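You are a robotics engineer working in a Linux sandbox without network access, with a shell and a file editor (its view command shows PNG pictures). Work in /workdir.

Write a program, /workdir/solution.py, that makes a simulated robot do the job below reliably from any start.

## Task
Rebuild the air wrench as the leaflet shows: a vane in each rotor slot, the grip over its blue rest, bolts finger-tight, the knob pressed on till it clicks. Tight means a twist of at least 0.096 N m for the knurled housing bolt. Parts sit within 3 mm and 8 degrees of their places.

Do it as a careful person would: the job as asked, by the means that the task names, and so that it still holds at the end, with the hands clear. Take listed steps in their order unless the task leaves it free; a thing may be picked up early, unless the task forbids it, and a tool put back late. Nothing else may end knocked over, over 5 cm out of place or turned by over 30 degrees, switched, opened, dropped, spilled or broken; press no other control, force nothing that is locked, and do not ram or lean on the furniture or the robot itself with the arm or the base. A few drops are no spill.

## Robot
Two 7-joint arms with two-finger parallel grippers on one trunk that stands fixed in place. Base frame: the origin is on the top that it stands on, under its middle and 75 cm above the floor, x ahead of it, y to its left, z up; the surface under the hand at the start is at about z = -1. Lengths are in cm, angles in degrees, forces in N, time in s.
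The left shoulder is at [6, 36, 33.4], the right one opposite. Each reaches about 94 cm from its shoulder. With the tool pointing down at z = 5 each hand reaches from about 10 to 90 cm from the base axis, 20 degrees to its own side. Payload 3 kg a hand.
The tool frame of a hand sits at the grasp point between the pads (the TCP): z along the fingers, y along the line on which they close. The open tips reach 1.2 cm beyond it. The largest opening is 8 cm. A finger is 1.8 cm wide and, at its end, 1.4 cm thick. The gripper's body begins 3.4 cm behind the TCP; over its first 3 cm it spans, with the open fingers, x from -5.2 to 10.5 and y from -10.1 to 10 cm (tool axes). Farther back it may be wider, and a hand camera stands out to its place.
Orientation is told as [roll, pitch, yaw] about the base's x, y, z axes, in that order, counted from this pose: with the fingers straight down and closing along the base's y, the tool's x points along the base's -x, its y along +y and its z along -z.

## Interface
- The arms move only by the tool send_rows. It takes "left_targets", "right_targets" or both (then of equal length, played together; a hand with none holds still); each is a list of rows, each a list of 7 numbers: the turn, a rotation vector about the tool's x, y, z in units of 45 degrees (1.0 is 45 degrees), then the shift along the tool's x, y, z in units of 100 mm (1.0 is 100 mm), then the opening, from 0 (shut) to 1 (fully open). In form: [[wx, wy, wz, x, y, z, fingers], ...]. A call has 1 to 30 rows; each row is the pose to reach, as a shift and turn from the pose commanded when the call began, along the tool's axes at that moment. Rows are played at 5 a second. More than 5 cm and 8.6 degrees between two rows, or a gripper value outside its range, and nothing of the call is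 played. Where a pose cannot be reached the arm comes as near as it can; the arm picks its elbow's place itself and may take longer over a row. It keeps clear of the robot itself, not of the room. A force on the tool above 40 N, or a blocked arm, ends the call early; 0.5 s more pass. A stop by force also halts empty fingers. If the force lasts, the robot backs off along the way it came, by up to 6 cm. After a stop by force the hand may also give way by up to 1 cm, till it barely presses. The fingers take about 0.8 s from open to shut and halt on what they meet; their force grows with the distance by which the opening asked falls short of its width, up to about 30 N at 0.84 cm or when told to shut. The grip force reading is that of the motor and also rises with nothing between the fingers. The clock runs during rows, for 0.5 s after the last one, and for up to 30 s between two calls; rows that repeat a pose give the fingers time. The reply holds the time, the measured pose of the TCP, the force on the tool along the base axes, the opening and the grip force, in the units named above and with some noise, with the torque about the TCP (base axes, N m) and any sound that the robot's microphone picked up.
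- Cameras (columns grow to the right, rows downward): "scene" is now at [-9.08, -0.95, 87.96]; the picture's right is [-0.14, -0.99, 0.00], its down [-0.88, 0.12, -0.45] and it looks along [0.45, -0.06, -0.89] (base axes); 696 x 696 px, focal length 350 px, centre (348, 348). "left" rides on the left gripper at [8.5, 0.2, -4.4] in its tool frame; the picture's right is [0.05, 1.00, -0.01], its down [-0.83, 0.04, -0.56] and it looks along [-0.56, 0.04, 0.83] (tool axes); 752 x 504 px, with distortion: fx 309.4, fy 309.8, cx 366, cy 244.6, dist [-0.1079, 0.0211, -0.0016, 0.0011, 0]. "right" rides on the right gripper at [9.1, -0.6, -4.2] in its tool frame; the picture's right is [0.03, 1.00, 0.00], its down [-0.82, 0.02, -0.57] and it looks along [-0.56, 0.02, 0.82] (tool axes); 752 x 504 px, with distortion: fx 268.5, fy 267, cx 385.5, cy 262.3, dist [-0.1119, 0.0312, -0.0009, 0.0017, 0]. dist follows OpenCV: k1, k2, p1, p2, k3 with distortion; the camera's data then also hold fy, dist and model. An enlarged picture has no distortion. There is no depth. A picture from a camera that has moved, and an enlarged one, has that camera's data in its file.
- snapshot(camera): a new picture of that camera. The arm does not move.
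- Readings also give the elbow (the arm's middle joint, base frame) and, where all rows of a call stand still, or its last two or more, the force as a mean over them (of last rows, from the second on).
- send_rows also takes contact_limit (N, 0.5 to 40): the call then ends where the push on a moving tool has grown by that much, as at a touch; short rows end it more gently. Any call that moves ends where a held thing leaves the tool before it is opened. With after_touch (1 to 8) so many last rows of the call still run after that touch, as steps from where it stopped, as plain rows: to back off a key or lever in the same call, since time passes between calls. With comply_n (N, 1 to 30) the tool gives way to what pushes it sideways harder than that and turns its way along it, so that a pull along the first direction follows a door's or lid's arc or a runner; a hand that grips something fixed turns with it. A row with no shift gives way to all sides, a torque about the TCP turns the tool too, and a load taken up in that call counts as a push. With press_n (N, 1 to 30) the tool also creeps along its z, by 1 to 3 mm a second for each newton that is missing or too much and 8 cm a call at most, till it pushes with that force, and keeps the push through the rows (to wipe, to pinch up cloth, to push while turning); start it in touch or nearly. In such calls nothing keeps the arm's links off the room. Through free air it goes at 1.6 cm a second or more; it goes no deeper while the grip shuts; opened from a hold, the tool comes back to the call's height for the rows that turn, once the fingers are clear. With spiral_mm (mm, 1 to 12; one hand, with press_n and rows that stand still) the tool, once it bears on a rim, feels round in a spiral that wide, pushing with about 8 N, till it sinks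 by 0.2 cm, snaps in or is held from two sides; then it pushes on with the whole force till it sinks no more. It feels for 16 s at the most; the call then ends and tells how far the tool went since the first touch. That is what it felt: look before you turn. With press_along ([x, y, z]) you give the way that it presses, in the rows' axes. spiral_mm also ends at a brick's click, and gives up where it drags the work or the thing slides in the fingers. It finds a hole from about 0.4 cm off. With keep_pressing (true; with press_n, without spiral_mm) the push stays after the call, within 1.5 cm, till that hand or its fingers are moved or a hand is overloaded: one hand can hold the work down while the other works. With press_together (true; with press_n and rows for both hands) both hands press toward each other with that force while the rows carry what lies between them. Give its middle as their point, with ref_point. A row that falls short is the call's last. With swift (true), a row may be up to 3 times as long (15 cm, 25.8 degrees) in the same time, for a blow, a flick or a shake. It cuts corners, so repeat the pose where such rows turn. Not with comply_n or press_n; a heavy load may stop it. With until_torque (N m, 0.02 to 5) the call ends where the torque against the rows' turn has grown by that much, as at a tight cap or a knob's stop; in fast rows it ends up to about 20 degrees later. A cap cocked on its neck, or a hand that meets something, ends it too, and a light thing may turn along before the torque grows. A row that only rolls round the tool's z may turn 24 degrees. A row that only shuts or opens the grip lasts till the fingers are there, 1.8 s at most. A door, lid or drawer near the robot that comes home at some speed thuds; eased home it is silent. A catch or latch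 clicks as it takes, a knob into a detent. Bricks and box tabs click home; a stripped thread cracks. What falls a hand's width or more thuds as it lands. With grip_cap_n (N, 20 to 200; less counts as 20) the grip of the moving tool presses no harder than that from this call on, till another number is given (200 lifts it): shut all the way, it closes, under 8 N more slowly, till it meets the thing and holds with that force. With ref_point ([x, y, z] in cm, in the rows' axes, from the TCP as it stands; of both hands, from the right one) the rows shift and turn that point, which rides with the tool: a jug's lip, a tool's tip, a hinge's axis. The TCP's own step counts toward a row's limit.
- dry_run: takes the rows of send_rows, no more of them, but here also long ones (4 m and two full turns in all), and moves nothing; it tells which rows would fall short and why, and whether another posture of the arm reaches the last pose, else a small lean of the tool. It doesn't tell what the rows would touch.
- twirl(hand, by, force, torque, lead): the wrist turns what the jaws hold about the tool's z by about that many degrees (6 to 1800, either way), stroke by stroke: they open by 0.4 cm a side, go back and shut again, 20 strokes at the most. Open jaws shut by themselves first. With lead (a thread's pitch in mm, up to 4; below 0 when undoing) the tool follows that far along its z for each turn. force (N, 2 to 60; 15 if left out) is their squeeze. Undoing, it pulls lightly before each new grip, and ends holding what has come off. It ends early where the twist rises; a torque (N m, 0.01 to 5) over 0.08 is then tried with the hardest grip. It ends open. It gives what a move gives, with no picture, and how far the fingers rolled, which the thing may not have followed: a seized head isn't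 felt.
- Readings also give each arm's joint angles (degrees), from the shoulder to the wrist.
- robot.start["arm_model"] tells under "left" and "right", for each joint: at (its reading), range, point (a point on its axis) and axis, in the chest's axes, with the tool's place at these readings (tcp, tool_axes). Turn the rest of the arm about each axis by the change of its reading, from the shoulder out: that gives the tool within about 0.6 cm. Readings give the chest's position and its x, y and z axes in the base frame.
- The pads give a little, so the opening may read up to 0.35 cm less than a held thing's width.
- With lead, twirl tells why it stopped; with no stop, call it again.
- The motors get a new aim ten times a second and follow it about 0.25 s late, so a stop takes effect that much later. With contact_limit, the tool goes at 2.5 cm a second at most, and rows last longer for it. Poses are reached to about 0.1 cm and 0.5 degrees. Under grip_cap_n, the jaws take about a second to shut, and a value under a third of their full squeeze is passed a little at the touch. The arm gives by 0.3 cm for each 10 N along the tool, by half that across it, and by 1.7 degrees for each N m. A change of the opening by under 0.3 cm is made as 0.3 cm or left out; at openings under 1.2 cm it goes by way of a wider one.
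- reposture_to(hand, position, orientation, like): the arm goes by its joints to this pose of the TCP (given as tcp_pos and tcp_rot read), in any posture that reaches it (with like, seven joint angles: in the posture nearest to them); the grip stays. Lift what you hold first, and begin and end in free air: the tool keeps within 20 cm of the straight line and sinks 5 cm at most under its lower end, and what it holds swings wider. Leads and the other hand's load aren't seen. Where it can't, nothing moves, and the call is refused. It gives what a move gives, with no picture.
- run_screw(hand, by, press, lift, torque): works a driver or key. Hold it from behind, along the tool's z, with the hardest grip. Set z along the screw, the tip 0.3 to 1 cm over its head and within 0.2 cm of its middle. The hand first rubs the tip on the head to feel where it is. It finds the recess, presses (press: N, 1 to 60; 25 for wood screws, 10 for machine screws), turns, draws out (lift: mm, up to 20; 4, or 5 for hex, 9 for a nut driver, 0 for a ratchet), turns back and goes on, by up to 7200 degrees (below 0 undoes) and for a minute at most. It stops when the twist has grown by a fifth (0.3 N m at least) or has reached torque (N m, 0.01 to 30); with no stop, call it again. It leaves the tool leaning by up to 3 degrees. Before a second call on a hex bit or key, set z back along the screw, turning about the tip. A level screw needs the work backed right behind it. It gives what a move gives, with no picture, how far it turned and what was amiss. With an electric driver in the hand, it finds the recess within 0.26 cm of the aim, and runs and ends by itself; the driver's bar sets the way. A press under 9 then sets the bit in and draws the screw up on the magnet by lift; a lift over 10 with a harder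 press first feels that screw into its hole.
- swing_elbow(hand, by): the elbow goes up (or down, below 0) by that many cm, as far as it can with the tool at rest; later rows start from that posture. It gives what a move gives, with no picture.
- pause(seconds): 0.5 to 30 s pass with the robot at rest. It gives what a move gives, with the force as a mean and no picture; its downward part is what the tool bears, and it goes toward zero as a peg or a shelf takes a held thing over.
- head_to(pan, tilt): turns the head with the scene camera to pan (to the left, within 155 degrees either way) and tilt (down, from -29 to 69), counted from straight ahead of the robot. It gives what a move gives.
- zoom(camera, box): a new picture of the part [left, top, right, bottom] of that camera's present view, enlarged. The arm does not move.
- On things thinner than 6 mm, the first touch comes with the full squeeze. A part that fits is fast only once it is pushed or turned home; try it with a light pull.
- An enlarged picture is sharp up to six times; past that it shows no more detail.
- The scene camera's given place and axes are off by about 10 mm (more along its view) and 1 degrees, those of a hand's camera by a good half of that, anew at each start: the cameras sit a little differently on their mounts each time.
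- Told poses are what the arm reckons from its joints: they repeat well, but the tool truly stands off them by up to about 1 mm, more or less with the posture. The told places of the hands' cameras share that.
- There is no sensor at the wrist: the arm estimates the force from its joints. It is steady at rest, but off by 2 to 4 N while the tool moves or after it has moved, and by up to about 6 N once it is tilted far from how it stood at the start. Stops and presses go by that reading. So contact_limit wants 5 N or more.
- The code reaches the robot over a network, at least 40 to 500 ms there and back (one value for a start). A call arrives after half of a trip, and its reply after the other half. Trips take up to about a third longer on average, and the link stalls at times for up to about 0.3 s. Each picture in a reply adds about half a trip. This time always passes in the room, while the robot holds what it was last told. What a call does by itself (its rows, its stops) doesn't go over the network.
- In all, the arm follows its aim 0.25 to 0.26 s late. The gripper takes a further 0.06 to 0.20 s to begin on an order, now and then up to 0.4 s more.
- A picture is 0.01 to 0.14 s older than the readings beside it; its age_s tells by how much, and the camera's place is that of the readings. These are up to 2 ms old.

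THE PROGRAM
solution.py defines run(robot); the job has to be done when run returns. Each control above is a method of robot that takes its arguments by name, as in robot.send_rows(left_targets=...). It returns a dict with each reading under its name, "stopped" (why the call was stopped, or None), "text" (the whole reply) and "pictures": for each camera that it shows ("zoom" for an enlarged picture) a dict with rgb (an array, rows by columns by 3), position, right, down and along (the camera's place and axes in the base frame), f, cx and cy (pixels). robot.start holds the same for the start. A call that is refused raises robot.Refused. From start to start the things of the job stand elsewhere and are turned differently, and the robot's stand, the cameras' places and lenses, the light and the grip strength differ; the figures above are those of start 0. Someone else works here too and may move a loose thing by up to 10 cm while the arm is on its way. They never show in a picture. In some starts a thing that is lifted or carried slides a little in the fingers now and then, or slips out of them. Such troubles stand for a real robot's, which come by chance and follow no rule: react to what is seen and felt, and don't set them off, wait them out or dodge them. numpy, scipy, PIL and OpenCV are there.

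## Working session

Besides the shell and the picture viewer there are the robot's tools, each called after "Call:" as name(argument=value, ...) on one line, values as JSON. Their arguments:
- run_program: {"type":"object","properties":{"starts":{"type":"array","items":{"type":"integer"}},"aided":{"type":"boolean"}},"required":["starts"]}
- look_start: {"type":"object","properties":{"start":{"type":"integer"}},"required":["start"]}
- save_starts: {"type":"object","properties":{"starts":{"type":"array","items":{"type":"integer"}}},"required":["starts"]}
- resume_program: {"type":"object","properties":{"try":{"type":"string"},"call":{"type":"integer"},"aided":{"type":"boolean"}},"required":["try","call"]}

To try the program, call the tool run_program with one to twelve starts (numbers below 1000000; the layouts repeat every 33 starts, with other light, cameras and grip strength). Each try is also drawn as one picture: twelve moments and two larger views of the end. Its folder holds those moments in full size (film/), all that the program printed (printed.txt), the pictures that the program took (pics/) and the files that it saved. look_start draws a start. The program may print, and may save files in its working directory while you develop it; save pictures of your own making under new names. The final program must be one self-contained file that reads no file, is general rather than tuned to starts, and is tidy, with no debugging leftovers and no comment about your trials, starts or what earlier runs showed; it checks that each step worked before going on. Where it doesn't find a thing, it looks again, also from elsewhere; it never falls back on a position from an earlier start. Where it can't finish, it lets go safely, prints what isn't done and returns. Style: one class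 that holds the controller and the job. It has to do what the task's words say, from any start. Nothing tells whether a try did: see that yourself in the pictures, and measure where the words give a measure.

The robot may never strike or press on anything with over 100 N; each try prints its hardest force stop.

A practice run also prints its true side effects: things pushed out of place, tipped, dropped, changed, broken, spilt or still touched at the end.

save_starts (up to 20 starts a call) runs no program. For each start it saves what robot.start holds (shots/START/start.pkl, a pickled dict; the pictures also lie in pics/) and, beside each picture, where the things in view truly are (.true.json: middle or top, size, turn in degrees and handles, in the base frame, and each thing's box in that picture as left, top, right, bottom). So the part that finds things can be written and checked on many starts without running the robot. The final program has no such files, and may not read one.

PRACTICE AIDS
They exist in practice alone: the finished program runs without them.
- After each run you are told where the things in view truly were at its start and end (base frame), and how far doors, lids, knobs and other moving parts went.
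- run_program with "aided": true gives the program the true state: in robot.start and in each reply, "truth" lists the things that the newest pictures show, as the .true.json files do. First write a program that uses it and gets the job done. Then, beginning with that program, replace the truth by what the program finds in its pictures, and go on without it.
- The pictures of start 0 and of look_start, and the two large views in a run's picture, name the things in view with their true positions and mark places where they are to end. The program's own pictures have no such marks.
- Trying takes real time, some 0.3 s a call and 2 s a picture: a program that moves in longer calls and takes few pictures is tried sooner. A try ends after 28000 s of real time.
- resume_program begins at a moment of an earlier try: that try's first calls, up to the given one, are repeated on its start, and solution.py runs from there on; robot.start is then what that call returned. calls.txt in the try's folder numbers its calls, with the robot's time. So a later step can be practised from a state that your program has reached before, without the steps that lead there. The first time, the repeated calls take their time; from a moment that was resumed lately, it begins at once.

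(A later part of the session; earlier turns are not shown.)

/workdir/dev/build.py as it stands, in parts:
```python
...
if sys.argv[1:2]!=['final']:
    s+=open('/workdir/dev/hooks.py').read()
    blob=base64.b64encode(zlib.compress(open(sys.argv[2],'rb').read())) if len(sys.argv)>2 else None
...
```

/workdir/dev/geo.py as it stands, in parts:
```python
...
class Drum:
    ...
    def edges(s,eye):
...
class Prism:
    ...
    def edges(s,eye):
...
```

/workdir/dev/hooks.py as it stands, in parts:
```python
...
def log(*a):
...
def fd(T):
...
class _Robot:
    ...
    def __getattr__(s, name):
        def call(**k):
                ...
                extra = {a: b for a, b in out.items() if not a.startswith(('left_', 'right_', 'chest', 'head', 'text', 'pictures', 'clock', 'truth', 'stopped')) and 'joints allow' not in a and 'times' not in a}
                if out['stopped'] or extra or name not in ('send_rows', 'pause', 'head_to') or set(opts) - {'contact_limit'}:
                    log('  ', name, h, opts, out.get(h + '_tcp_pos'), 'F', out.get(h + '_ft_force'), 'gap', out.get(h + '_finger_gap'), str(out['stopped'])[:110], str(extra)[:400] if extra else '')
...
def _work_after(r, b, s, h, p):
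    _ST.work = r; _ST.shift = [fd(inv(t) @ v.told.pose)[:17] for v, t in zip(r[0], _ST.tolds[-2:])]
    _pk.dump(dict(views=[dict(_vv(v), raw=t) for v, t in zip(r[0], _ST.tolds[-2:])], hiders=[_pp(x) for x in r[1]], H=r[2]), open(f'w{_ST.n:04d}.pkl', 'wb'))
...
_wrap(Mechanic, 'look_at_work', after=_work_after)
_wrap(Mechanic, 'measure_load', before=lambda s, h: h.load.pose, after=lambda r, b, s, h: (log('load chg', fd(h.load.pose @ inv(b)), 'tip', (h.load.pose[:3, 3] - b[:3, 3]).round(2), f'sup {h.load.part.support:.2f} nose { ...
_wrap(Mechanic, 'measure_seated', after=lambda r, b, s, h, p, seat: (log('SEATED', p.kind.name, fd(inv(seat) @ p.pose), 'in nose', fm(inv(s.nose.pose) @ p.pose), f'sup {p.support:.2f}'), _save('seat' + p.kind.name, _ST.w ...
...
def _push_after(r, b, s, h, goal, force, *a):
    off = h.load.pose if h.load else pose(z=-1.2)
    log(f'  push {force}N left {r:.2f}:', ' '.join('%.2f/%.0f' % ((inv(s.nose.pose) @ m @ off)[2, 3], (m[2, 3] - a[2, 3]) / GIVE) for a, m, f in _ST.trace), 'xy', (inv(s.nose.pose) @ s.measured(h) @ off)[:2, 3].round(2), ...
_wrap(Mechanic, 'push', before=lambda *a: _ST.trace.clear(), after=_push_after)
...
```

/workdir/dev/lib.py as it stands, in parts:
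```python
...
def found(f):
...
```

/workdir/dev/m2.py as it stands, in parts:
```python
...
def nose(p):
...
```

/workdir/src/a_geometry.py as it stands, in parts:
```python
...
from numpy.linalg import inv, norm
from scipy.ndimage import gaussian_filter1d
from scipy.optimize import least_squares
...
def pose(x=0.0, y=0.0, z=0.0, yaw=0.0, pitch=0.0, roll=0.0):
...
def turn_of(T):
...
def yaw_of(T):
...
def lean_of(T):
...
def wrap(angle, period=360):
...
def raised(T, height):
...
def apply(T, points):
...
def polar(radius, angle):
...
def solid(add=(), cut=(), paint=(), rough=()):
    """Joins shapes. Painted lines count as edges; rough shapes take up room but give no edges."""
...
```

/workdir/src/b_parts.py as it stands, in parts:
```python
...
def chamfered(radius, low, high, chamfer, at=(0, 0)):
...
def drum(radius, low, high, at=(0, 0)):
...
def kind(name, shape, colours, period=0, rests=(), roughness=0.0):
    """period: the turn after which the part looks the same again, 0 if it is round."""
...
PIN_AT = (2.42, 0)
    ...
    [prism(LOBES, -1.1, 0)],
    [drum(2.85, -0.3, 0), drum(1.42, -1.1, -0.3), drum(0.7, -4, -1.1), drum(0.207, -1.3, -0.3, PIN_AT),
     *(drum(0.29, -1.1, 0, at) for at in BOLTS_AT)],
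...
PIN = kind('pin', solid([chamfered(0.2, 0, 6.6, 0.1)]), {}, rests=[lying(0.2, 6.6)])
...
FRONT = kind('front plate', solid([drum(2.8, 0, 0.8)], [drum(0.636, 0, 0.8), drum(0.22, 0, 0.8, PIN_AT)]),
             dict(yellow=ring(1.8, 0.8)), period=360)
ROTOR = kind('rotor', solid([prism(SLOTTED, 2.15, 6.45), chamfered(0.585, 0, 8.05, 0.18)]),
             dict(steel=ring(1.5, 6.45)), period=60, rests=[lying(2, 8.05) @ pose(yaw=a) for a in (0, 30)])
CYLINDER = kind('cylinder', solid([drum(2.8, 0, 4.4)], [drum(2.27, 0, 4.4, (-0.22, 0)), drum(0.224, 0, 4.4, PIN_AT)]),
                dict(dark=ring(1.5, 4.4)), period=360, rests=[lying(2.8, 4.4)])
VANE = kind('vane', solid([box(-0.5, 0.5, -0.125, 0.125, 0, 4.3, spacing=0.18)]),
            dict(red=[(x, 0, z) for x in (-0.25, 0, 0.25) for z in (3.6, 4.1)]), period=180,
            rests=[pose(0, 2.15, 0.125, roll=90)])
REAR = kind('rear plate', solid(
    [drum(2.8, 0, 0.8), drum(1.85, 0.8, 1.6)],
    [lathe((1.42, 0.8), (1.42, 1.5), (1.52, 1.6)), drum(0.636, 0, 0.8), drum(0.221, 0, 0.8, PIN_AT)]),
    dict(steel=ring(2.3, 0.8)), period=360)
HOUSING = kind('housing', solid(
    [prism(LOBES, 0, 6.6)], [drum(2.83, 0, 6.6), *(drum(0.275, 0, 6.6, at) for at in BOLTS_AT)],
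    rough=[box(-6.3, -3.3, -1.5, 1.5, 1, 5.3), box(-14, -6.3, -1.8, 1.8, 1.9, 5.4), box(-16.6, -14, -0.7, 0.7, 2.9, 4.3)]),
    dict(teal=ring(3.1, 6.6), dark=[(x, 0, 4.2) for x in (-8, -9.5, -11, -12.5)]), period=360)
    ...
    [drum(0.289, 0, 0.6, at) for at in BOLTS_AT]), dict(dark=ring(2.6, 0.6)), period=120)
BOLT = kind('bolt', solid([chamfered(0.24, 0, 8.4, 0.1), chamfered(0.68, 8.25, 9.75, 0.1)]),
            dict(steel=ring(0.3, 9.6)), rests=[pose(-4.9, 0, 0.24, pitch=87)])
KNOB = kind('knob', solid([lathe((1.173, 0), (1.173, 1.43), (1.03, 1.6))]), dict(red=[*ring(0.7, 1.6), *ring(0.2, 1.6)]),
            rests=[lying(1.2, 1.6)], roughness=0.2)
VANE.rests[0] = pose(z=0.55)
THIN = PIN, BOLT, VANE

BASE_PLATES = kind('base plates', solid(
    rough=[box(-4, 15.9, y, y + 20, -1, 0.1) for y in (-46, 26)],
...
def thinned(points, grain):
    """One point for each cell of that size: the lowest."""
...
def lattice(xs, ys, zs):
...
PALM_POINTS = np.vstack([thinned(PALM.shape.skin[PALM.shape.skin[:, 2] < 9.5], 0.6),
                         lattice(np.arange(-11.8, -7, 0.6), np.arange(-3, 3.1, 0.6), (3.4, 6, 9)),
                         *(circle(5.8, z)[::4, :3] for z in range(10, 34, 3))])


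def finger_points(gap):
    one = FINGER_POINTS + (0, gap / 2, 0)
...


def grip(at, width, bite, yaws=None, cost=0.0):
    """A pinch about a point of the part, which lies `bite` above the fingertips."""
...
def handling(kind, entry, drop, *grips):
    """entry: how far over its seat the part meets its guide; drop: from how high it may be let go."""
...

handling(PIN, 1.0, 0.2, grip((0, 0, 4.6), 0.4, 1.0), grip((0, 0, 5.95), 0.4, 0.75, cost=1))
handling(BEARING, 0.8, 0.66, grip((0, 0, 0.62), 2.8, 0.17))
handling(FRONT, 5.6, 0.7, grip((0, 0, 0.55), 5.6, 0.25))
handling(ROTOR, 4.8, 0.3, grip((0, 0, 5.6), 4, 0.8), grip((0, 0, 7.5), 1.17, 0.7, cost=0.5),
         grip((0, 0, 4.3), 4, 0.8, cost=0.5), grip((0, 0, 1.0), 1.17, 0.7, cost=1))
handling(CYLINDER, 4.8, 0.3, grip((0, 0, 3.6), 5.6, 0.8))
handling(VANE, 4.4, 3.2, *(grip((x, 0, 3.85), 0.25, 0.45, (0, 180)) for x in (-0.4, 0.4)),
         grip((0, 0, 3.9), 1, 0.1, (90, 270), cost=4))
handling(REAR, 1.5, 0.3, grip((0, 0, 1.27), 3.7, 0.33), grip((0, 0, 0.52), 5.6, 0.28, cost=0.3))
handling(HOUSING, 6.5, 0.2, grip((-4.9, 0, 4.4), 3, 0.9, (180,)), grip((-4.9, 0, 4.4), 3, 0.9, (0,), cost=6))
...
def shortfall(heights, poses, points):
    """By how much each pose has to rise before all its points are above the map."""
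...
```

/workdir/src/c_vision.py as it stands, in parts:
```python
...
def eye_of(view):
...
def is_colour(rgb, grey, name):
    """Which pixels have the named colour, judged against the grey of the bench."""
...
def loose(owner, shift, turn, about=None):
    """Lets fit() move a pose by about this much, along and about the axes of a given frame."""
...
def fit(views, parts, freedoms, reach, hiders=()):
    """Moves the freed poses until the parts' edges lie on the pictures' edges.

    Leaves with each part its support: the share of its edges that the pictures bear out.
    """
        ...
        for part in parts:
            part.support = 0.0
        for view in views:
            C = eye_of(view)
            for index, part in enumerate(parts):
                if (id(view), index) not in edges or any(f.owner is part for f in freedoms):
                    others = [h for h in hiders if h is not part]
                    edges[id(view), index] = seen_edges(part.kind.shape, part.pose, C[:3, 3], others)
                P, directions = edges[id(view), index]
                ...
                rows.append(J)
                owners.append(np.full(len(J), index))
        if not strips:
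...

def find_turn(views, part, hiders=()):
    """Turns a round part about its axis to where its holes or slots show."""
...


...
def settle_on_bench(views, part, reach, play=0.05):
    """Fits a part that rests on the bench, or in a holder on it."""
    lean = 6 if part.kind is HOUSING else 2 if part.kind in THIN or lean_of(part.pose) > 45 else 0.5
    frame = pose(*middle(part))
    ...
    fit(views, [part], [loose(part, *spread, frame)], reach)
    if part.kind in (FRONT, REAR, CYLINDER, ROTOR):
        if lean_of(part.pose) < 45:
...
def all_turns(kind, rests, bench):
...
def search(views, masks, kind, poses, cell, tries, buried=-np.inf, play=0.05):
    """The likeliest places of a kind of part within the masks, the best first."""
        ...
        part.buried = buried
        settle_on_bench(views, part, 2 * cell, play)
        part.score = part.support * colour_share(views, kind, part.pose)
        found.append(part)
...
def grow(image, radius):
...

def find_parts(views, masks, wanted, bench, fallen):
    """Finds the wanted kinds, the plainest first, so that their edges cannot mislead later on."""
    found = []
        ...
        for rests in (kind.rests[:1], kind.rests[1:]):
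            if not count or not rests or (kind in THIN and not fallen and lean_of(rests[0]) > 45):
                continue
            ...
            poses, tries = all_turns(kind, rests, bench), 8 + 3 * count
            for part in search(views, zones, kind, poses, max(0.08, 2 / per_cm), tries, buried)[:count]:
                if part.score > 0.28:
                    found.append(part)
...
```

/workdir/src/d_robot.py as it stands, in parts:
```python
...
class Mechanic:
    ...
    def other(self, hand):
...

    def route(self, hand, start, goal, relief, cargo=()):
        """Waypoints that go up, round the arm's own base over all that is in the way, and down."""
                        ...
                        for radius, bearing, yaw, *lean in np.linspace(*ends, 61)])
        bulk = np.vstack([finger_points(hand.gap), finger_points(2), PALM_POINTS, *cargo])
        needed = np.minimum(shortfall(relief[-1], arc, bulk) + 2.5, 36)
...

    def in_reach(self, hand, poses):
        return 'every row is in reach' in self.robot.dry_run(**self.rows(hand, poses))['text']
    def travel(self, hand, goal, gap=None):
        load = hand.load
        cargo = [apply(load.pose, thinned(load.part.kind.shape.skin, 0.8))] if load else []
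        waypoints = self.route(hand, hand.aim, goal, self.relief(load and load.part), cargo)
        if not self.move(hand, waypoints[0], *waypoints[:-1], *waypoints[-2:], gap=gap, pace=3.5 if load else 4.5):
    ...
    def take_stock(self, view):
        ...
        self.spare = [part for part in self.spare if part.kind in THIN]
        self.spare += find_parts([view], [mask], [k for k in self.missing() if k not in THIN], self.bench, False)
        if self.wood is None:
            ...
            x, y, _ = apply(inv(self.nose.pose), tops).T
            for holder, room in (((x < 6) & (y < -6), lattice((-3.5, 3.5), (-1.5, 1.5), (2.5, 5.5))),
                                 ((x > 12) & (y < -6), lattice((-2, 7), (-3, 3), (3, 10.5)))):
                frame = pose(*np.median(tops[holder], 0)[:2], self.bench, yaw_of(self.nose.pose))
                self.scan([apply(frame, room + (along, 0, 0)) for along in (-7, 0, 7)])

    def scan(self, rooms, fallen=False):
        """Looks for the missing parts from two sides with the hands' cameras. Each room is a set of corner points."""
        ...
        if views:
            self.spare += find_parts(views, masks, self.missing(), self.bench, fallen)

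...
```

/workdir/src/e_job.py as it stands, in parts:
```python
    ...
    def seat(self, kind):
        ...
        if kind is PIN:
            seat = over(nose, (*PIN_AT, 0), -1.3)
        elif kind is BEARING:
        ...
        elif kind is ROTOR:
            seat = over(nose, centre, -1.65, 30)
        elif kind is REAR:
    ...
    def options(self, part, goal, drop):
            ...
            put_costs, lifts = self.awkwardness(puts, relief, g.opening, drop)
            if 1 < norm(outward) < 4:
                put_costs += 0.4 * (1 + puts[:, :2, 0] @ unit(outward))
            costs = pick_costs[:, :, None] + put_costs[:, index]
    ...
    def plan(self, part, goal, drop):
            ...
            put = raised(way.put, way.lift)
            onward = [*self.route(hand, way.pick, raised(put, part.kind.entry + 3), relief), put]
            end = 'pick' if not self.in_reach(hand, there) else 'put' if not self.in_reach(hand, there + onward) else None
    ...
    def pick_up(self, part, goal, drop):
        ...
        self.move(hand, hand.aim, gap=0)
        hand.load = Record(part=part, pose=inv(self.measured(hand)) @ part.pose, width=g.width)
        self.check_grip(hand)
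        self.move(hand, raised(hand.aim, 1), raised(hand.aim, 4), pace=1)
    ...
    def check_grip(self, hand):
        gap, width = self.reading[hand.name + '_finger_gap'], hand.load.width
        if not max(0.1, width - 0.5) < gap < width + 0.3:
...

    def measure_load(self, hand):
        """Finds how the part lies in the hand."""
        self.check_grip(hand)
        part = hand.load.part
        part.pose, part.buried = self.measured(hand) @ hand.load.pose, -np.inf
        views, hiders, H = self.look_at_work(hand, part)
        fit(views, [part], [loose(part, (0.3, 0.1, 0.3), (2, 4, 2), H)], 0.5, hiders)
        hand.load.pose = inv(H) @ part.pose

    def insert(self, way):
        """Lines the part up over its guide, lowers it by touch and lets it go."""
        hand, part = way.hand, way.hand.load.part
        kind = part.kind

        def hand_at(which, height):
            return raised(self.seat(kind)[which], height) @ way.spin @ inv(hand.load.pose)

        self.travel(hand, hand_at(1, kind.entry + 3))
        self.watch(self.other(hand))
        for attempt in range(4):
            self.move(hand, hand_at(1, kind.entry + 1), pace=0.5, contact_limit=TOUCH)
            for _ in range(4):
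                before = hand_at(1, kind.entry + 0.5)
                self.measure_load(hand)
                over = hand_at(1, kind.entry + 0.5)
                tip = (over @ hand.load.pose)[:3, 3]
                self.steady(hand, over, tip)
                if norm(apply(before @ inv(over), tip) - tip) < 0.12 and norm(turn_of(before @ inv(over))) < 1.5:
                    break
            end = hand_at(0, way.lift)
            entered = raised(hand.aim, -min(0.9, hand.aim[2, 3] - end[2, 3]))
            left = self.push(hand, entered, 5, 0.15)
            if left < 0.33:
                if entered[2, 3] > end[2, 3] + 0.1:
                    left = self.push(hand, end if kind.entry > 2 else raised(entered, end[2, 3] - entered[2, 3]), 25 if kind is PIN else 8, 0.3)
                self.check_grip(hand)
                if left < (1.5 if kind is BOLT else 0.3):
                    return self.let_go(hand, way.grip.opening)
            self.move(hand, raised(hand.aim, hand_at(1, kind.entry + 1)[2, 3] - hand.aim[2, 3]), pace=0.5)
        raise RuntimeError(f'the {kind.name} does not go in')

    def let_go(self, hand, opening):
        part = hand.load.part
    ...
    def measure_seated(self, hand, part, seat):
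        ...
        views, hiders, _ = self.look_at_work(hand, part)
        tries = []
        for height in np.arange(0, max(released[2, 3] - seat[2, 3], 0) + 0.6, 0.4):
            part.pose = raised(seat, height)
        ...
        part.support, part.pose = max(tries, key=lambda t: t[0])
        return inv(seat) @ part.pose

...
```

```bash
cd /workdir; python3 - <<'EOF'
p='/workdir/src/c_vision.py'; s=open(p).read()
s=s.replace("owners.append(np.full(len(J), index))","owners.append(np.full(len(J), index * len(views) + number))")
s=s.replace("        for view in views:\n            C = eye_of(view)\n            for index","        for number, view in enumerate(views):\n            C = eye_of(view)\n            for index")
s=s.replace("""        for index, part in enumerate(parts):
            own = length * (owners == index)
            part.support = float(own @ odds.max(1) / (own.sum() + 3))
""","""        borne, shown = (np.bincount(owners, w, len(parts) * len(views)).reshape(len(parts), -1)
                        for w in (length * odds.max(1), length))
        for part, some, all_ in zip(parts, borne, shown):
            part.support, part.supports = some.sum() / (all_.sum() + 3), some / (all_ + 3)
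""")
s=s.replace("            part.support = 0.0\n","            part.support, part.supports = 0.0, np.zeros(len(views))\n")
s=s.replace("part.score = part.support * colour_share","part.score = part.supports.prod() ** (1 / len(views)) * colour_share")
s=s.replace("its support: the share of its edges that the pictures bear out.","its support: the share of its edges that is borne out, in all and by each picture.")
s=s.replace("lean = 6 if part.kind is HOUSING else 2 if","lean = 6 if part.kind is HOUSING else 3 if")
s=s.replace("settle_on_bench(views, part, 2 * cell, play)","settle_on_bench(views, part, max(2 * cell, 0.25), play)")
open(p,'w').write(s)
p='/workdir/src/b_parts.py'; s=open(p).read()
a=s.index("BOLT = kind("); b=s.index("KNOB = kind(")
s=s[:a]+'''BOLT = kind('bolt', solid([chamfered(0.24, 0, 8.4, 0.1), drum(0.67, 8.3, 9.8)]), {}, rests=[pose(-4.9, 0, 0.24, pitch=87)])
'''+s[b:]
open(p,'w').write(s)
EOF
cat > dev/t4.py <<'EOF'
from lib import *
for f in sys.argv[1:]:
    vs,ms,wanted,bench,fallen=found(f)
    for k in (VANE,BOLT,PIN):
        t=time.time(); zs=[m&(grow(is_colour(v.rgb,v.grey,'red').astype('u1'),18)>0) for m,v in zip(ms,vs)] if k is VANE else ms
        r=search(vs,zs,k,all_turns(k,k.rests[:1],bench),.08,26 if k is VANE else 17,bench+3.1)
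        print(f[-12:-4],k.name,' '.join(f'{p.pose[0,3]:.1f},{p.pose[1,3]:.1f}:{p.score:.2f}' for p in r[:8 if k is VANE else 5] if p.score>.15),round(time.time()-t,1))
EOF
cd dev; export OMP_NUM_THREADS=1; python3 t4.py ../runs/015_start*/f00[6-8]*.pkl
```

```text
t0/f0065 vane 24.4,-6.6:0.42 24.4,-10.1:0.42 24.6,0.3:0.39 24.5,-3.1:0.39 24.6,3.7:0.34 24.7,7.4:0.29 1.0
t0/f0065 bolt  0.8
t0/f0065 pin 24.6,1.1:0.16 0.7
t0/f0079 vane 24.8,-36.1:0.18 24.9,-40.4:0.16 1.0
t0/f0079 bolt 24.9,-36.1:0.36 24.8,-40.1:0.35 25.0,-32.0:0.32 0.9
t0/f0079 pin 22.2,-27.4:0.41 24.9,-40.0:0.25 25.0,-36.0:0.23 25.1,-32.1:0.17 0.7
t3/f0065 vane 22.7,18.4:0.44 22.8,22.0:0.42 22.5,15.0:0.41 22.3,11.5:0.38 22.1,4.5:0.35 22.2,7.8:0.33 0.9
t3/f0065 bolt 23.8,11.4:0.18 0.8
t3/f0065 pin 22.9,7.9:0.18 23.0,11.0:0.17 0.7
t3/f0078 vane  0.5
t3/f0078 bolt 22.0,-17.3:0.37 21.8,-21.3:0.33 21.4,-25.3:0.26 19.4,-21.2:0.22 19.6,-16.5:0.19 0.9
t3/f0078 pin 22.2,-13.3:0.43 19.0,-20.7:0.23 22.7,-25.1:0.21 19.2,-16.4:0.20 21.9,-21.2:0.20 0.8
t4/f0065 vane 21.9,-2.4:0.39 22.3,-9.4:0.38 22.1,-5.8:0.35 23.4,1.7:0.34 21.6,1.0:0.34 23.4,5.0:0.28 21.3,4.6:0.27 23.9,-1.5:0.25 1.0
t4/f0065 bolt 22.6,-2.3:0.15 0.8
t4/f0065 pin 22.7,-2.3:0.18 23.3,-8.8:0.16 0.7
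t4/f0081 vane 25.0,-39.2:0.28 24.7,-35.3:0.27 26.0,-42.5:0.26 27.5,-38.9:0.17 27.0,-24.3:0.15 1.1
t4/f0081 bolt 25.1,-38.4:0.42 24.8,-34.4:0.42 25.3,-42.5:0.39 28.0,-23.4:0.16 24.6,-30.5:0.16 0.9
t4/f0081 pin 24.6,-30.4:0.43 24.9,-34.5:0.22 25.5,-42.4:0.18 0.7
```

```bash
cd /workdir; python3 - <<'EOF'
p='/workdir/src/c_vision.py'; s=open(p).read()
s=s.replace("def find_turn(views, part, hiders=()):",'''def best_fit(views, part, starts, freedom, hiders):
    """Fits a part from several starts, and from more of them the less the pictures bear it out."""
    best = 0.0, part.pose
    for count, part.pose in enumerate(starts):
        fit(views, [part], [freedom], 0.4, hiders)
        best = max(best, (part.support, part.pose), key=lambda b: b[0])
        if count >= 4 and best[0] > 0.5 - 0.003 * count:
            break
    part.pose = best[1]
    if part.kind in KEYED and lean_of(part.pose) < 45:
        find_turn(views, part)
        fit(views, [part], [freedom], 0.12, hiders)
    part.support, part.pose = max(best, (part.support - 0.005, part.pose), key=lambda b: b[0])


def find_turn(views, part):''')
s=s.replace("if part.kind in (FRONT, REAR, CYLINDER, ROTOR):","if part.kind in KEYED:")
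s=s.replace('''def find_parts(views, masks, wanted, bench, fallen):
    """Finds the wanted kinds, the plainest first, so that their edges cannot mislead later on."""''','''def find_parts(views, masks, wanted, bench, holder_yaw=None):
    """Finds the wanted kinds, the plainest first, so that their edges cannot mislead later on."""''')
s=s.replace("(kind in THIN and not fallen and lean_of(rests[0]) > 45)","(holder_yaw is not None and lean_of(rests[0]) > 45)")
s=s.replace("""            for part in search(views, zones, kind, poses, max(0.08, 2 / per_cm), tries, buried)[:count]:
                if part.score > 0.28:""","""            if kind is VANE and holder_yaw is not None:
                poses = [T for T in poses if abs(wrap(yaw_of(T) - holder_yaw, 180)) > 75]
            for part in search(views, zones, kind, poses, max(0.08, 2 / per_cm), tries, buried)[:count]:
                if part.score > (0.24 if len(views) > 1 else 0.29):""")
open(p,'w').write(s)

p='/workdir/src/b_parts.py'; s=open(p).read()
s=s.replace("THIN = PIN, BOLT, VANE\n","THIN = PIN, BOLT, VANE\nKEYED = FRONT, REAR, CYLINDER, ROTOR\n")
s=s.replace("handling(PIN, 1.0,","handling(PIN, 0.8,").replace("handling(FRONT, 5.6,","handling(FRONT, 5.8,").replace("handling(CYLINDER, 4.8,","handling(CYLINDER, 5.0,").replace("handling(ROTOR, 4.8,","handling(ROTOR, 5.0,").replace("handling(REAR, 1.5,","handling(REAR, 1.55,")
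s=s.replace("drum(0.207, -1.3, -0.3, PIN_AT)","drum(0.207, -1.1, -0.3, PIN_AT)")
open(p,'w').write(s)
p='/workdir/src/a_geometry.py'; s=open(p).read()
s=s.replace("import gaussian_filter1d","import gaussian_filter1d, maximum_filter1d")
open(p,'w').write(s)

p='/workdir/src/d_robot.py'; s=open(p).read()
a=s.index("        bulk = np.vstack([finger_points(hand.gap)"); b=s.index("    def in_reach(")
s=s[:a]+'''        bulk = [finger_points(hand.gap), finger_points(2), PALM_POINTS]
        if load:
            bulk.append(apply(load.pose, thinned(load.part.kind.shape.skin, 0.8)))
        needed = np.minimum(shortfall(relief[-1], arc, np.vstack(bulk)) + (1.2 if load else 2.5), 36)
        needed[:6] = np.minimum(needed[:6], start[2, 3] + 11)
        needed[-6:] = np.minimum(needed[-6:], goal[2, 3] + 11)
        needed[[0, -1]] = np.maximum(needed[[0, -1]], (start[2, 3], goal[2, 3]))
        way = norm(np.diff(arc[:, :2, 3], axis=0), axis=1).sum() + abs(ends[1][2] - ends[0][2]) / 5
        stride = 6 if way > 40 else 12 if way > 15 else 30
        needed = maximum_filter1d(needed, 2 * stride - 1)
        arc[:, 2, 3] = np.minimum(np.maximum.accumulate(needed), np.maximum.accumulate(needed[::-1])[::-1])
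        return [*arc[::stride], goal]

'''+s[b:]
s=s.replace("def route(self, hand, start, goal, relief, cargo=()):","def route(self, hand, start, goal, relief, load=None):")
s=s.replace("""        cargo = [apply(load.pose, thinned(load.part.kind.shape.skin, 0.8))] if load else []
""","").replace("self.relief(load and load.part), cargo)","self.relief(load and load.part), load)")
s=s.replace("self.scan([apply(frame, room + (along, 0, 0)) for along in (-7, 0, 7)])","self.scan([apply(frame, room + (along, 0, 0)) for along in (-7, 0, 7)], kinds, yaw_of(frame))")
s=s.replace("for holder, room in (((x < 6) & (y < -6), lattice","for holder, kinds, room in (((x < 6) & (y < -6), [VANE], lattice").replace("((x > 12) & (y < -6), lattice","((x > 12) & (y < -6), [BOLT, PIN], lattice")
s=s.replace("def scan(self, rooms, fallen=False):","def scan(self, rooms, kinds, holder_yaw=None):").replace("find_parts(views, masks, self.missing(), self.bench, fallen)","find_parts(views, masks, [k for k in self.missing() if k in kinds], self.bench, holder_yaw)").replace("if k not in THIN], self.bench, False)","if k not in THIN], self.bench)")
open(p,'w').write(s)

p='/workdir/src/e_job.py'; s=open(p).read()
s=s.replace("over(nose, (*PIN_AT, 0), -1.3)","over(nose, (*PIN_AT, 0), -1.1)").replace("over(nose, centre, -1.65, 30)","over(nose, centre, -1.6, 30)")
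s=s.replace("""            if 1 < norm(outward) < 4:
""","""            in_line = np.array([puts[:, :2, 0] @ polar(1, -110 * hand.side) for hand in self.hands]) ** 4
            put_costs += in_line * (2.5 if kind in THIN else 0.5)
            if 1 < norm(outward) < 4:
""")
s=s.replace("raised(put, part.kind.entry + 3), relief), put]","raised(put, part.kind.entry + 2), relief, Record(part=part, pose=inv(way.hold))), put]")
s=s.replace("""        hand.load = Record(part=part, pose=inv(self.measured(hand)) @ part.pose, width=g.width)
""","""        held = inv(self.measured(hand)) @ part.pose
        hand.load = Record(part=part, pose=pose(y=-apply(held, g.at)[1]) @ held, grip=g)
""").replace("hand.load.width","hand.load.grip.width")
a=s.index("    def measure_load("); b=s.index("    def let_go(")
s=s[:a]+'''    def measure_load(self, hand):
        """Finds how the part lies in the hand, and tells by how much that differs from what was thought."""
        self.check_grip(hand)
        load, part = hand.load, hand.load.part
        part.pose, part.buried = self.measured(hand) @ load.pose, -np.inf
        views, hiders, H = self.look_at_work(hand, part)
        pinch = H @ pose(*apply(load.pose, load.grip.at))
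        starts = [pinch @ pose(x, 0, z, pitch=turn) @ inv(pinch) @ part.pose for x, z, turn in SLIDES]
        best_fit(views, part, starts, loose(part, (0.3, 0.1, 0.3), (2, 4, 2), pinch), hiders)
        corners = part.kind.shape.edges[:, :3] * (part.kind.period > 0, part.kind.period > 0, 1)
        before, load.pose = load.pose, inv(H) @ part.pose
        return norm(apply(before, corners) - apply(load.pose, corners), axis=1).max()

    def insert(self, way):
        """Lines the part up over its guide, lowers it by touch and lets it go."""
        hand, part = way.hand, way.hand.load.part
        kind = part.kind

        def hand_at(which, height):
            return raised(self.seat(kind)[which], height) @ way.spin @ inv(hand.load.pose)

        def level(goal):
            return raised(hand.aim, goal[2, 3] - hand.aim[2, 3])

        self.travel(hand, hand_at(1, kind.entry + 2))
        self.watch(self.other(hand))
        for attempt in range(4):
            self.measure_load(hand)
            for _ in range(4):
                over = hand_at(1, kind.entry + 0.4)
                self.steady(hand, over, apply(over @ hand.load.pose, (*PIN_AT, 0) if kind in (FRONT, CYLINDER) else (0, 0, 0)))
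                if self.measure_load(hand) < 0.08:
                    break
            end = hand_at(0, way.lift)
            left = self.push(hand, level(hand_at(1, max(kind.entry - 0.5, way.lift))), 10 if kind is PIN else 4, 0.15)
            if left < 0.33 and kind.entry - 0.6 > way.lift:
                if self.measure_load(hand) < 0.25:
                    end = hand_at(0, way.lift)
                    left = self.push(hand, end if kind.entry > 2 else level(end), 25 if kind is PIN else 7, 0.3)
                else:
                    left = np.inf
            self.check_grip(hand)
            if left < (1.5 if kind is BOLT else 0.3):
                return self.let_go(hand, way.grip.opening)
            self.move(hand, level(hand_at(1, kind.entry + 1)), pace=0.5)
        raise RuntimeError(f'the {kind.name} does not go in')

'''+s[b:]
a=s.index("        tries = []\n        for height"); b=s.index("        return inv(seat) @ part.pose")
s=s[:a]+'''        starts = [raised(seat, height) for height in np.arange(0, max(released[2, 3] - seat[2, 3], 0) + 0.6, 0.4)]
        best_fit(views, part, starts, loose(part, (0.03, 0.03, 0.2), 0.7) if part.kind is PIN else loose(part, 0.2, 3), hiders)
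'''+s[b:]
open(p,'w').write(s)
p='/workdir/src/b_parts.py'; s=open(p).read()
s=s.replace('''def finger_points(gap):''','''SLIDES = sorted(lattice((0, -0.6, 0.6), (0, -0.6, 0.6, -1.2, 1.2, -1.8), np.arange(-45, 46, 9)),
                key=lambda slide: norm(slide / (0.7, 0.9, 14)))


def finger_points(gap):''').replace("range(10, 34, 3))])\n\n\nSLIDES","range(10, 34, 3))])\nSLIDES")
open(p,'w').write(s)
p='/workdir/dev/hooks.py'; s=open(p).read()
s=s.replace("wanted, bench, fallen):","wanted, bench, fallen=None):").replace("log('load chg', fd(h.load.pose @ inv(b)), 'tip', (h.load.pose[:3, 3] - b[:3, 3]).round(2), f'sup {h.load.part.support:.2f} nose {s.nose.support:.2f}', *_ST.shift)","log(f'load chg {r:.2f}', turn_of(h.load.pose @ inv(b)).round(1), f'sup {h.load.part.support:.2f} nose {s.nose.support:.2f}', *_ST.shift)")
s=s.replace("_ST.shift = [fd(inv(t) @ v.told.pose)[:17] for","_ST.shift = [round(norm((inv(t) @ v.told.pose)[:3, 3]), 2) for")
s=s.replace("for a, m, f in _ST.trace), 'xy'","for k, (a, m, f) in enumerate(_ST.trace) if k in (0, len(_ST.trace) - 1) or m[2, 3] - a[2, 3] > 2.5 * GIVE), 'xy'").replace(", 'Fmax', max((f for a, m, f in _ST.trace), key=norm, default=0))",", 'F', np.round(max((f for a, m, f in _ST.trace), key=norm, default=0)))")
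s=s.replace("or name not in ('send_rows', 'pause', 'head_to') or set(opts) - {'contact_limit'}:","or name not in ('send_rows', 'pause', 'head_to') or set(opts) - {'contact_limit', 'pan', 'tilt', 'seconds'}:")
open(p,'w').write(s)
EOF
cd dev; python3 build.py -
```

```text
1445 lines
```

Call:
run_program(starts=[0,4,3])

```text
start 0: the program ran to its end; ended at 360 s after 199 calls; force stops 0; side effects: none; picture: runs/016_start0/film.png
truly, at the start (base frame, cm): motor bearing middle [46.7, -7.4, -0.6], turned 27.0 degrees; brass front plate middle [11.9, 19.6, -0.6], turned 41.0 degrees; slotted rotor middle [16.6, -8.5, 3.1], turned -165.0 degrees; dark motor cylinder middle [33.9, 19.8, 1.2], turned 50.0 degrees; silver rear plate middle [44.1, -22.0, -0.2], turned -133.0 degrees; motor bearing middle [12.1, 3.9, -0.6], turned -154.0 degrees; teal wrench housing middle [46.3, -42.9, 1.8], turned 119.0 degrees; black back cover middle [29.1, 29.2, 0.3], turned -3.0 degrees; knurled housing bolt middle [25.1, -32.1, 3.9], turned -91.0 degrees; knurled housing bolt middle [25.1, -36.1, 3.9], turned -91.0 degrees; knurled housing bolt middle [25.0, -40.1, 3.9], turned -91.0 degrees; red power knob middle [46.8, 14.2, -0.2], turned 126.0 degrees; leaflet middle [64.3, -6.3, 11.9], turned -84.0 degrees
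truly, at the end (base frame, cm): brass front plate middle [11.9, 19.6, -0.6], turned 41.0 degrees; dark motor cylinder middle [33.9, 19.8, 1.2], turned 50.0 degrees; motor bearing middle [12.1, 3.9, -0.6], turned -154.0 degrees; black back cover middle [29.1, 29.2, 0.3], turned -3.0 degrees; knurled housing bolt middle [25.1, -36.1, 3.9], turned -91.0 degrees; knurled housing bolt middle [25.0, -40.1, 3.9], turned -91.0 degrees
EXC

start 4: the program ran to its end; ended at 524 s after 400 calls; force stops 0; side effects: wrench cylinder is still touched; picture: runs/016_start4/film.png
truly, at the start (base frame, cm): motor bearing middle [19.6, 14.8, 0.0], turned 13.0 degrees; brass front plate middle [33.3, 29.9, 0.0], turned 168.0 degrees; slotted rotor middle [47.7, -23.1, 3.6], turned 26.0 degrees; dark motor cylinder middle [19.0, 27.3, 1.8], turned 43.0 degrees; silver rear plate middle [44.6, -3.5, 0.4], turned 34.0 degrees; motor bearing middle [45.7, 9.3, 0.0], turned 80.0 degrees; teal wrench housing middle [37.7, -35.3, 2.9], turned -55.0 degrees; black back cover middle [47.2, -12.6, 0.9], turned 175.0 degrees; knurled housing bolt middle [25.0, -34.5, 4.5], turned -87.0 degrees; knurled housing bolt middle [25.3, -38.5, 4.5], turned -87.0 degrees; knurled housing bolt middle [25.5, -42.5, 4.5], turned -87.0 degrees; red power knob middle [39.8, 13.1, 0.4], turned 165.0 degrees; leaflet middle [60.8, 6.5, 12.5], turned -85.0 degrees
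truly, at the end (base frame, cm): motor bearing middle [19.6, 14.8, 0.0], turned 13.0 degrees; dowel pin middle [34.5, -12.7, 7.9], turned -167.0 degrees; brass front plate middle [34.4, -10.3, 5.8], turned -87.0 degrees; slotted rotor middle [34.5, -10.4, 8.0], turned 34.0 degrees; dark motor cylinder middle [34.3, -10.2, 14.3], turned -87.0 degrees; rotor vane middle [21.5, 4.7, 2.3], turned 3.0 degrees; rotor vane middle [21.7, 1.2, 2.3], turned 3.0 degrees; rotor vane middle [21.9, -2.3, 2.3], turned 3.0 degrees; rotor vane middle [22.2, -5.8, 2.3], turned 3.0 degrees; rotor vane middle [22.4, -9.3, 2.3], turned 3.0 degrees; rotor vane middle [22.6, -12.8, 2.3], turned 3.0 degrees; silver rear plate middle [44.6, -3.5, 0.4], turned 34.0 degrees; motor bearing middle [34.5, -10.3, 5.0], turned 44.0 degrees; teal wrench housing middle [37.7, -35.3, 2.9], turned -55.0 degrees; black back cover middle [47.2, -12.6, 0.9], turned 175.0 degrees; knurled housing bolt middle [25.0, -34.5, 4.5], turned -87.0 degrees
EXC

start 3: the program ran to its end; ended at 644 s after 462 calls; force stops 0; side effects: wrench vane is still touched; picture: runs/016_start3/film.png
truly, at the start (base frame, cm): motor bearing middle [29.0, 23.2, -0.4], turned -46.0 degrees; brass front plate middle [28.6, 36.6, -0.4], turned 57.0 degrees; slotted rotor middle [27.6, -1.1, 3.3], turned -30.0 degrees; dark motor cylinder middle [41.3, 24.5, 1.4], turned 147.0 degrees; silver rear plate middle [46.2, -14.3, 0.0], turned 74.0 degrees; motor bearing middle [10.2, 15.5, -0.4], turned -30.0 degrees; teal wrench housing middle [31.7, -24.3, 2.0], turned 93.0 degrees; black back cover middle [44.7, 8.9, 0.5], turned 72.0 degrees; knurled housing bolt middle [22.2, -17.4, 4.1], turned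 -93.0 degrees; knurled housing bolt middle [22.0, -21.4, 4.1], turned -93.0 degrees; knurled housing bolt middle [21.8, -25.4, 4.1], turned -93.0 degrees; red power knob middle [42.1, 53.9, 0.0], turned -165.0 degrees; leaflet middle [61.9, 16.2, 12.1], turned -88.0 degrees
truly, at the end (base frame, cm): dowel pin middle [34.0, 3.3, 7.5], turned -128.0 degrees; brass front plate middle [34.2, 5.7, 5.4], turned -93.0 degrees; slotted rotor middle [34.2, 5.7, 7.7], turned -31.0 degrees; dark motor cylinder middle [34.1, 5.7, 8.0], turned -92.0 degrees; rotor vane middle [22.9, 22.0, 2.0], turned -3.0 degrees; rotor vane middle [22.7, 18.5, 2.0], turned -3.0 degrees; rotor vane middle [22.6, 15.0, 2.0], turned -3.0 degrees; rotor vane middle [22.4, 11.5, 2.0], turned -3.0 degrees; rotor vane middle [35.7, 5.7, 14.1], turned -177.0 degrees; rotor vane middle [22.1, 4.5, 2.0], turned -3.0 degrees; silver rear plate middle [46.2, -14.3, 0.0], turned 74.0 degrees; motor bearing middle [10.2, 15.5, -0.4], turned -30.0 degrees; teal wrench housing middle [31.7, -24.3, 2.0], turned 93.0 degrees; black back cover middle [44.7, 8.9, 0.5], turned 72.0 degrees; knurled housing bolt middle [22.2, -17.4, 4.1], turned -93.0 degrees; knurled housing bolt middle [22.0, -21.4, 4.1], turned -93.0 degrees
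EXC
```

```bash
cd /workdir; tail -28 runs/016_start0/log.txt | grep -v "^  " | cut -c1-250 | tail -14; echo; dev/lg 016_start4 200 | sed -n '/===== cyl/,$p' | head -24; echo;  dev/lg 016_start3 200 | sed -n '/===== front/,$p' | head -56
```

```text
[199 356s]    send_rows right {} [12.52, 18.52, 27.45] F [1.1, -1.1, -1.9] gap 7.1 None {'right hand out of reach, approached as far as the arm can': 'row 7 (row 7: the arm would meet the other arm; short by 2.1 cm and 2.0 degrees)'}
[199 360s] Traceback (most recent call last):
RuntimeError: the right arm was stopped on its way

[199 360s] END wall 246 cpu 38

[300 410s] ===== cylinder 4 wall 316
[307 418s] plan cylinder (19.03,27.10,-0.39|y43.6 l0.3) right cost 4.1 w5.6 pick (19.1,27.1,3.6|y-166.4 l19.8) put (34.3,-10.5,10.2|y63.6 l20.0) lift 0.00
[313 428s] close True (18.99,27.25,-0.45|y43.7 l0.1) chg (0.08,0.14,-0.06|0.3,0.3,0.2) sup 0.73
[324 449s] load chg 0.19 [-0.2  0.1 -0.5] sup 0.72 nose 0.76 0.11 0.06
[329 454s] load chg 0.06 [-0.2 -0.  -0.5] sup 0.66 nose 0.78 0.1 0.06
[335 461s]   push 4N left 0.04: 5.77/0 5.04/1 xy [-0.09 -0.15] F [-1.  0. -3.]
[337 461s] load chg 0.07 [0.2 0.  0.5] sup 0.76 nose 0.77 0.12 0.06
[340 466s]   push 7N left 4.35: 4.86/4 4.85/11 4.87/1 xy [-0.12 -0.2 ] F [-1.  0.  9.]
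[343 467s] load chg 0.03 [-0.   0.3 -0.1] sup 0.75 nose 0.77 0.11 0.06
[349 473s] load chg 0.02 [0. 0. 0.] sup 0.75 nose 0.78 0.1 0.06
[355 481s]   push 4N left 0.04: 5.77/1 5.04/1 xy [-0.15 -0.14] F [ 1. -1. -4.]
[357 481s] load chg 0.03 [ 0.  -0.   0.1] sup 0.77 nose 0.78 0.1 0.06
[360 485s]   push 7N left 4.34: 4.85/4 4.84/11 4.86/0 xy [-0.09 -0.15] F [-0.  0.  9.]
[363 486s] load chg 0.07 [ 0.   0.5 -0. ] sup 0.75 nose 0.77 0.13 0.07
[369 492s] load chg 0.04 [-0. -0. -0.] sup 0.76 nose 0.78 0.09 0.06
[375 500s]   push 4N left -0.03: 5.72/0 4.97/-0 xy [-0.18 -0.08] F [-1. -2. -5.]
[377 500s] load chg 0.02 [ 0. -0. -0.] sup 0.78 nose 0.78 0.09 0.06
[380 504s]   push 7N left 4.34: 4.85/4 4.84/11 4.85/0 xy [-0.12 -0.14] F [-2. -0. 13.]
[383 506s] load chg 0.07 [-0.   0.4 -0.1] sup 0.74 nose 0.77 0.11 0.06
[387 509s] load chg 0.03 [-0.   0.  -0.1] sup 0.76 nose 0.78 0.11 0.06
[394 518s]   push 4N left -0.02: 5.76/1 4.98/2 xy [-0.15 -0.17] F [-1. -1. -5.]
[396 518s] load chg 0.02 [ 0.  -0.   0.1] sup 0.78 nose 0.78 0.12 0.06
[399 522s]   push 7N left 4.33: 4.84/6 4.83/13 4.84/0 xy [-0.09 -0.18] F [-0.  2. 11.]
RuntimeError: the cylinder does not go in

[185 294s] ===== front plate 2 wall 224
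[193 307s] plan front plate (28.54,36.43,-0.71|y57.1 l0.3) left cost 7.8 w5.6 pick (28.6,36.3,0.9|y-42.8 l29.9) put (34.0,5.7,6.6|y167.1 l30.0) lift 0.07
[199 317s] close True (28.58,36.58,-0.73|y56.4 l0.4) chg (0.14,0.05,-0.02|0.5,0.2,-0.7) sup 0.60
[208 332s] load chg 0.06 [ 0.  -0.3  0. ] sup 0.60 nose 0.59 0.04 0.04
[214 339s] load chg 0.03 [ 0.  -0.1  0. ] sup 0.64 nose 0.61 0.03 0.05
[220 347s]   push 4N left 0.01: 5.78/0 5.01/-1 xy [-0.03  0.05] F [ 1.  2. -1.]
[222 347s] load chg 0.04 [ 0. -0.  0.] sup 0.63 nose 0.60 0.02 0.07
[242 371s]   push 7N left 0.14: 4.80/1 -0.09/4 -0.09/8 -0.09/-0 xy [-0.02  0.07] F [-0.  3. 11.]
[242 371s] let go at (-0.02,0.07,-0.09|y-0.2 l0.2) F [0.4, 1.9, 2.0]
[247 375s] SEATED front plate (-0.01,0.04,-0.00|-0.2,0.2,-0.5) in nose (-0.01,0.04,-0.30|y-0.5 l0.3) sup 0.64
[247 375s] ===== rotor 3 wall 292
[252 384s] plan rotor (27.64,-1.07,-0.72|y0.0 l0.4) right cost 0.1 w4 pick (27.6,-1.1,5.3|y50.0 l0.4) put (34.1,5.7,9.8|y47.1 l0.0) lift 0.00
[257 392s] close True (27.55,-1.11,-0.68|y-1.1 l0.2) chg (-0.08,-0.04,0.04|0.1,0.5,-1.1) sup 0.39
[265 404s] load chg 0.05 [-0.3  0.1 -0.7] sup 0.46 nose 0.63 0.02 0.09
[269 410s] load chg 0.03 [0.1 0.  0.1] sup 0.48 nose 0.65 0.03 0.09
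[275 420s]   push 4N left 0.03: 3.63/-0 2.93/1 xy [-0.  0.] F [-1.  0. -5.]
[277 420s] load chg 0.03 [ 0. -0.  0.] sup 0.47 nose 0.65 0.03 0.09
[292 440s]   push 7N left 0.03: 2.60/0 -1.57/-1 xy [0.01 0.  ] F [ 1. -0. -5.]
[292 440s] let go at (0.01,0.00,-1.57|y89.8 l0.1) F [-0.5, 0.1, -3.3]
[297 444s] SEATED rotor (0.01,0.02,-0.01|-0.1,0.1,0.3) in nose (-0.02,0.01,-1.61|y90.3 l0.1) sup 0.46
[297 444s] ===== cylinder 4 wall 351
[301 450s] plan cylinder (41.32,24.50,-0.75|y146.9 l0.3) left cost 1.1 w5.6 pick (41.3,24.5,3.3|y-93.1 l0.3) put (34.1,5.7,9.9|y27.1 l0.0) lift 0.00
[306 458s] close True (41.30,24.57,-0.72|y146.4 l0.2) chg (0.06,-0.05,0.03|-0.1,-0.4,-0.6) sup 0.55
[314 474s] load chg 0.06 [0.  0.  0.2] sup 0.62 nose 0.63 0.04 0.06
[318 478s] load chg 0.03 [ 0.  -0.   0.1] sup 0.64 nose 0.63 0.02 0.06
[324 487s]   push 4N left -0.01: 5.73/-1 4.99/-1 xy [-0.04  0.05] F [ 2.  1. -3.]
[326 487s] load chg 0.03 [-0.  -0.   0.1] sup 0.66 nose 0.64 0.02 0.08
[341 505s]   push 7N left 0.01: 4.71/-0 0.51/-1 xy [-0.02  0.03] F [-0.  1. -4.]
[341 505s] let go at (-0.02,0.03,0.51|y0.2 l0.2) F [-0.3, 0.4, -2.9]
[346 509s] SEATED cylinder (-0.04,-0.02,-0.01|-0.1,0.0,-0.0) in nose (-0.04,-0.02,0.49|y-0.0 l0.1) sup 0.62
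[346 509s] ===== vane 5 wall 421
[351 517s] plan vane (22.17,7.86,-0.23|y176.9 l2.2) right cost 2.6 w0.25 pick (21.8,8.1,4.4|y-3.1 l2.2) put (36.1,5.7,10.5|y179.8 l0.0) lift 0.99
[356 526s] close True (22.18,7.97,-0.30|y-178.9 l0.1) chg (-0.01,-0.11,-0.07|-2.2,0.1,4.3) sup 0.40
[364 542s] load chg 0.16 [-0.1  0.2  0.7] sup 0.51 nose 0.64 0.03 0.09
[368 546s] load chg 0.35 [-0.5  0.2 -3.7] sup 0.56 nose 0.65 0.04 0.09
[371 549s] load chg 0.37 [ 0.1 -0.2 -0.2] sup 0.52 nose 0.66 0.04 0.08
[376 554s] load chg 0.32 [-0.1  0.3 -0.1] sup 0.56 nose 0.65 0.04 0.08
[381 559s] load chg 0.25 [ 0.3 -0.4  0. ] sup 0.57 nose 0.65 0.04 0.08
[389 569s]   push 4N left -0.00: 5.45/1 4.40/1 xy [-0.14  1.61] F [ 1.  1. -2.]
[391 569s] load chg 0.45 [-0.5  0.5  0.5] sup 0.53 nose 0.67 0.04 0.09
[394 572s] load chg 0.47 [ 0.2 -0.4 -0.3] sup 0.55 nose 0.65 0.02 0.09
[399 578s] load chg 0.04 [-0.   0.1  0.3] sup 0.52 nose 0.65 0.03 0.08
[405 586s]   push 4N left 0.01: 5.17/0 4.41/-0 xy [-0.09  1.61] F [ 0.  2. -0.]
[407 586s] load chg 0.49 [-0.4  0.3  0.5] sup 0.53 nose 0.68 0.04 0.08
[410 589s] load chg 0.69 [ 0.5 -0.5 -0.6] sup 0.54 nose 0.65 0.02 0.09
[413 592s] load chg 0.34 [ 0.1  0.2 -1. ] sup 0.54 nose 0.65 0.02 0.08
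[417 595s] load chg 0.65 [ 0.1 -0.2  0.4] sup 0.50 nose 0.64 0.03 0.08
[420 598s] load chg 0.15 [ 0.4 -0.3 -0.2] sup 0.54 nose 0.66 0.03 0.08
[428 607s] load chg 0.37 [-0.3  0.5 -0.4] sup 0.55 nose 0.64 0.01 0.09
[432 613s]   push 4N left -0.01: 4.74/-1 4.39/0 xy [-0.1   1.62] F [-1.  2.  0.]
[434 613s] load chg 0.45 [-0.6  0.3  1.4] sup 0.54 nose 0.67 0.03 0.08
[437 616s] load chg 0.44 [ 0.3 -0.4 -0.9] sup 0.58 nose 0.64 0.01 0.09
[442 621s] load chg 0.34 [ 0.3 -0.2 -0.2] sup 0.51 nose 0.65 0.04 0.08
[445 624s] load chg 0.32 [-0.   0.4  0. ] sup 0.56 nose 0.65 0.03 0.08
[453 633s] load chg 0.03 [-0.1 -0.3  0.1] sup 0.52 nose 0.64 0.03 0.08
[459 641s]   push 4N left 0.01: 5.12/-0 4.41/0 xy [-0.11  1.6 ] F [ 0.  2. -1.]
```

```bash
cd /workdir; rm -f pics/t.png; python3 dev/tile.py 1 0.9 1 runs/016_start3/o0381_load*.jpg runs/016_start3/o0391_load*.jpg runs/016_start4/o0337_load*.jpg; dev/lg 016_start4 | grep SEATED; dev/lg 016_start0 | tail -12 | head -8
```

```text
[133 216s] SEATED bearing (0.02,-0.02,0.00|-0.2,-0.3,-0.0) in nose (0.03,0.01,-1.10|y50.0 l0.3) sup 0.69
[191 286s] SEATED pin (0.01,0.00,0.00|-0.0,-0.2,0.0) in nose (2.43,0.00,-1.10|y10.0 l0.2) sup 0.63
[246 347s] SEATED front plate (-0.01,-0.04,-0.00|0.1,-0.0,-0.1) in nose (-0.01,-0.04,-0.30|y-0.1 l0.1) sup 0.72
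[300 410s] SEATED rotor (0.00,-0.06,-0.01|-0.1,0.0,2.3) in nose (0.06,0.00,-1.61|y92.3 l0.1) sup 0.52
[167 308s]   push 10N left 0.12: -0.08/0 -0.41/3 -0.47/5 -0.55/7 -0.66/8 -0.68/11 -0.68/0 xy [2.42 0.01] F [ 1.  5. 13.]
[169 308s] load chg 0.06 [-0.1 -0.2 -0. ] sup 0.47 nose 0.71 0.01 0.03
[174 316s]   push 25N left 0.04: -0.68/7 -0.78/12 -1.04/13 -1.06/15 -1.06/0 xy [2.43 0.08] F [-0.  5. 16.]
[174 316s] let go at (2.43,0.08,-1.06|y10.1 l0.7) F [0.9, 5.3, 3.1]
[187 335s]   push 25N left 1.44: 5.79/0 5.54/6 5.51/12 5.51/18 5.50/24 5.49/30 5.53/1 xy [2.41 0.09] F [ 0.  0. 29.]
[190 336s] SEATED pin (0.01,-0.00,0.00|-0.7,0.7,0.0) in nose (2.43,-0.00,-1.10|y10.0 l1.0) sup 0.56
[190 336s] ===== front plate 2 wall 235
[194 348s] plan front plate (12.00,19.72,-0.90|y41.0 l0.6) right cost 7.0 w5.6 pick (12.0,19.8,0.7|y91.1 l20.4) put (36.4,-8.7,6.4|y-40.9 l20.0) lift 0.16
```

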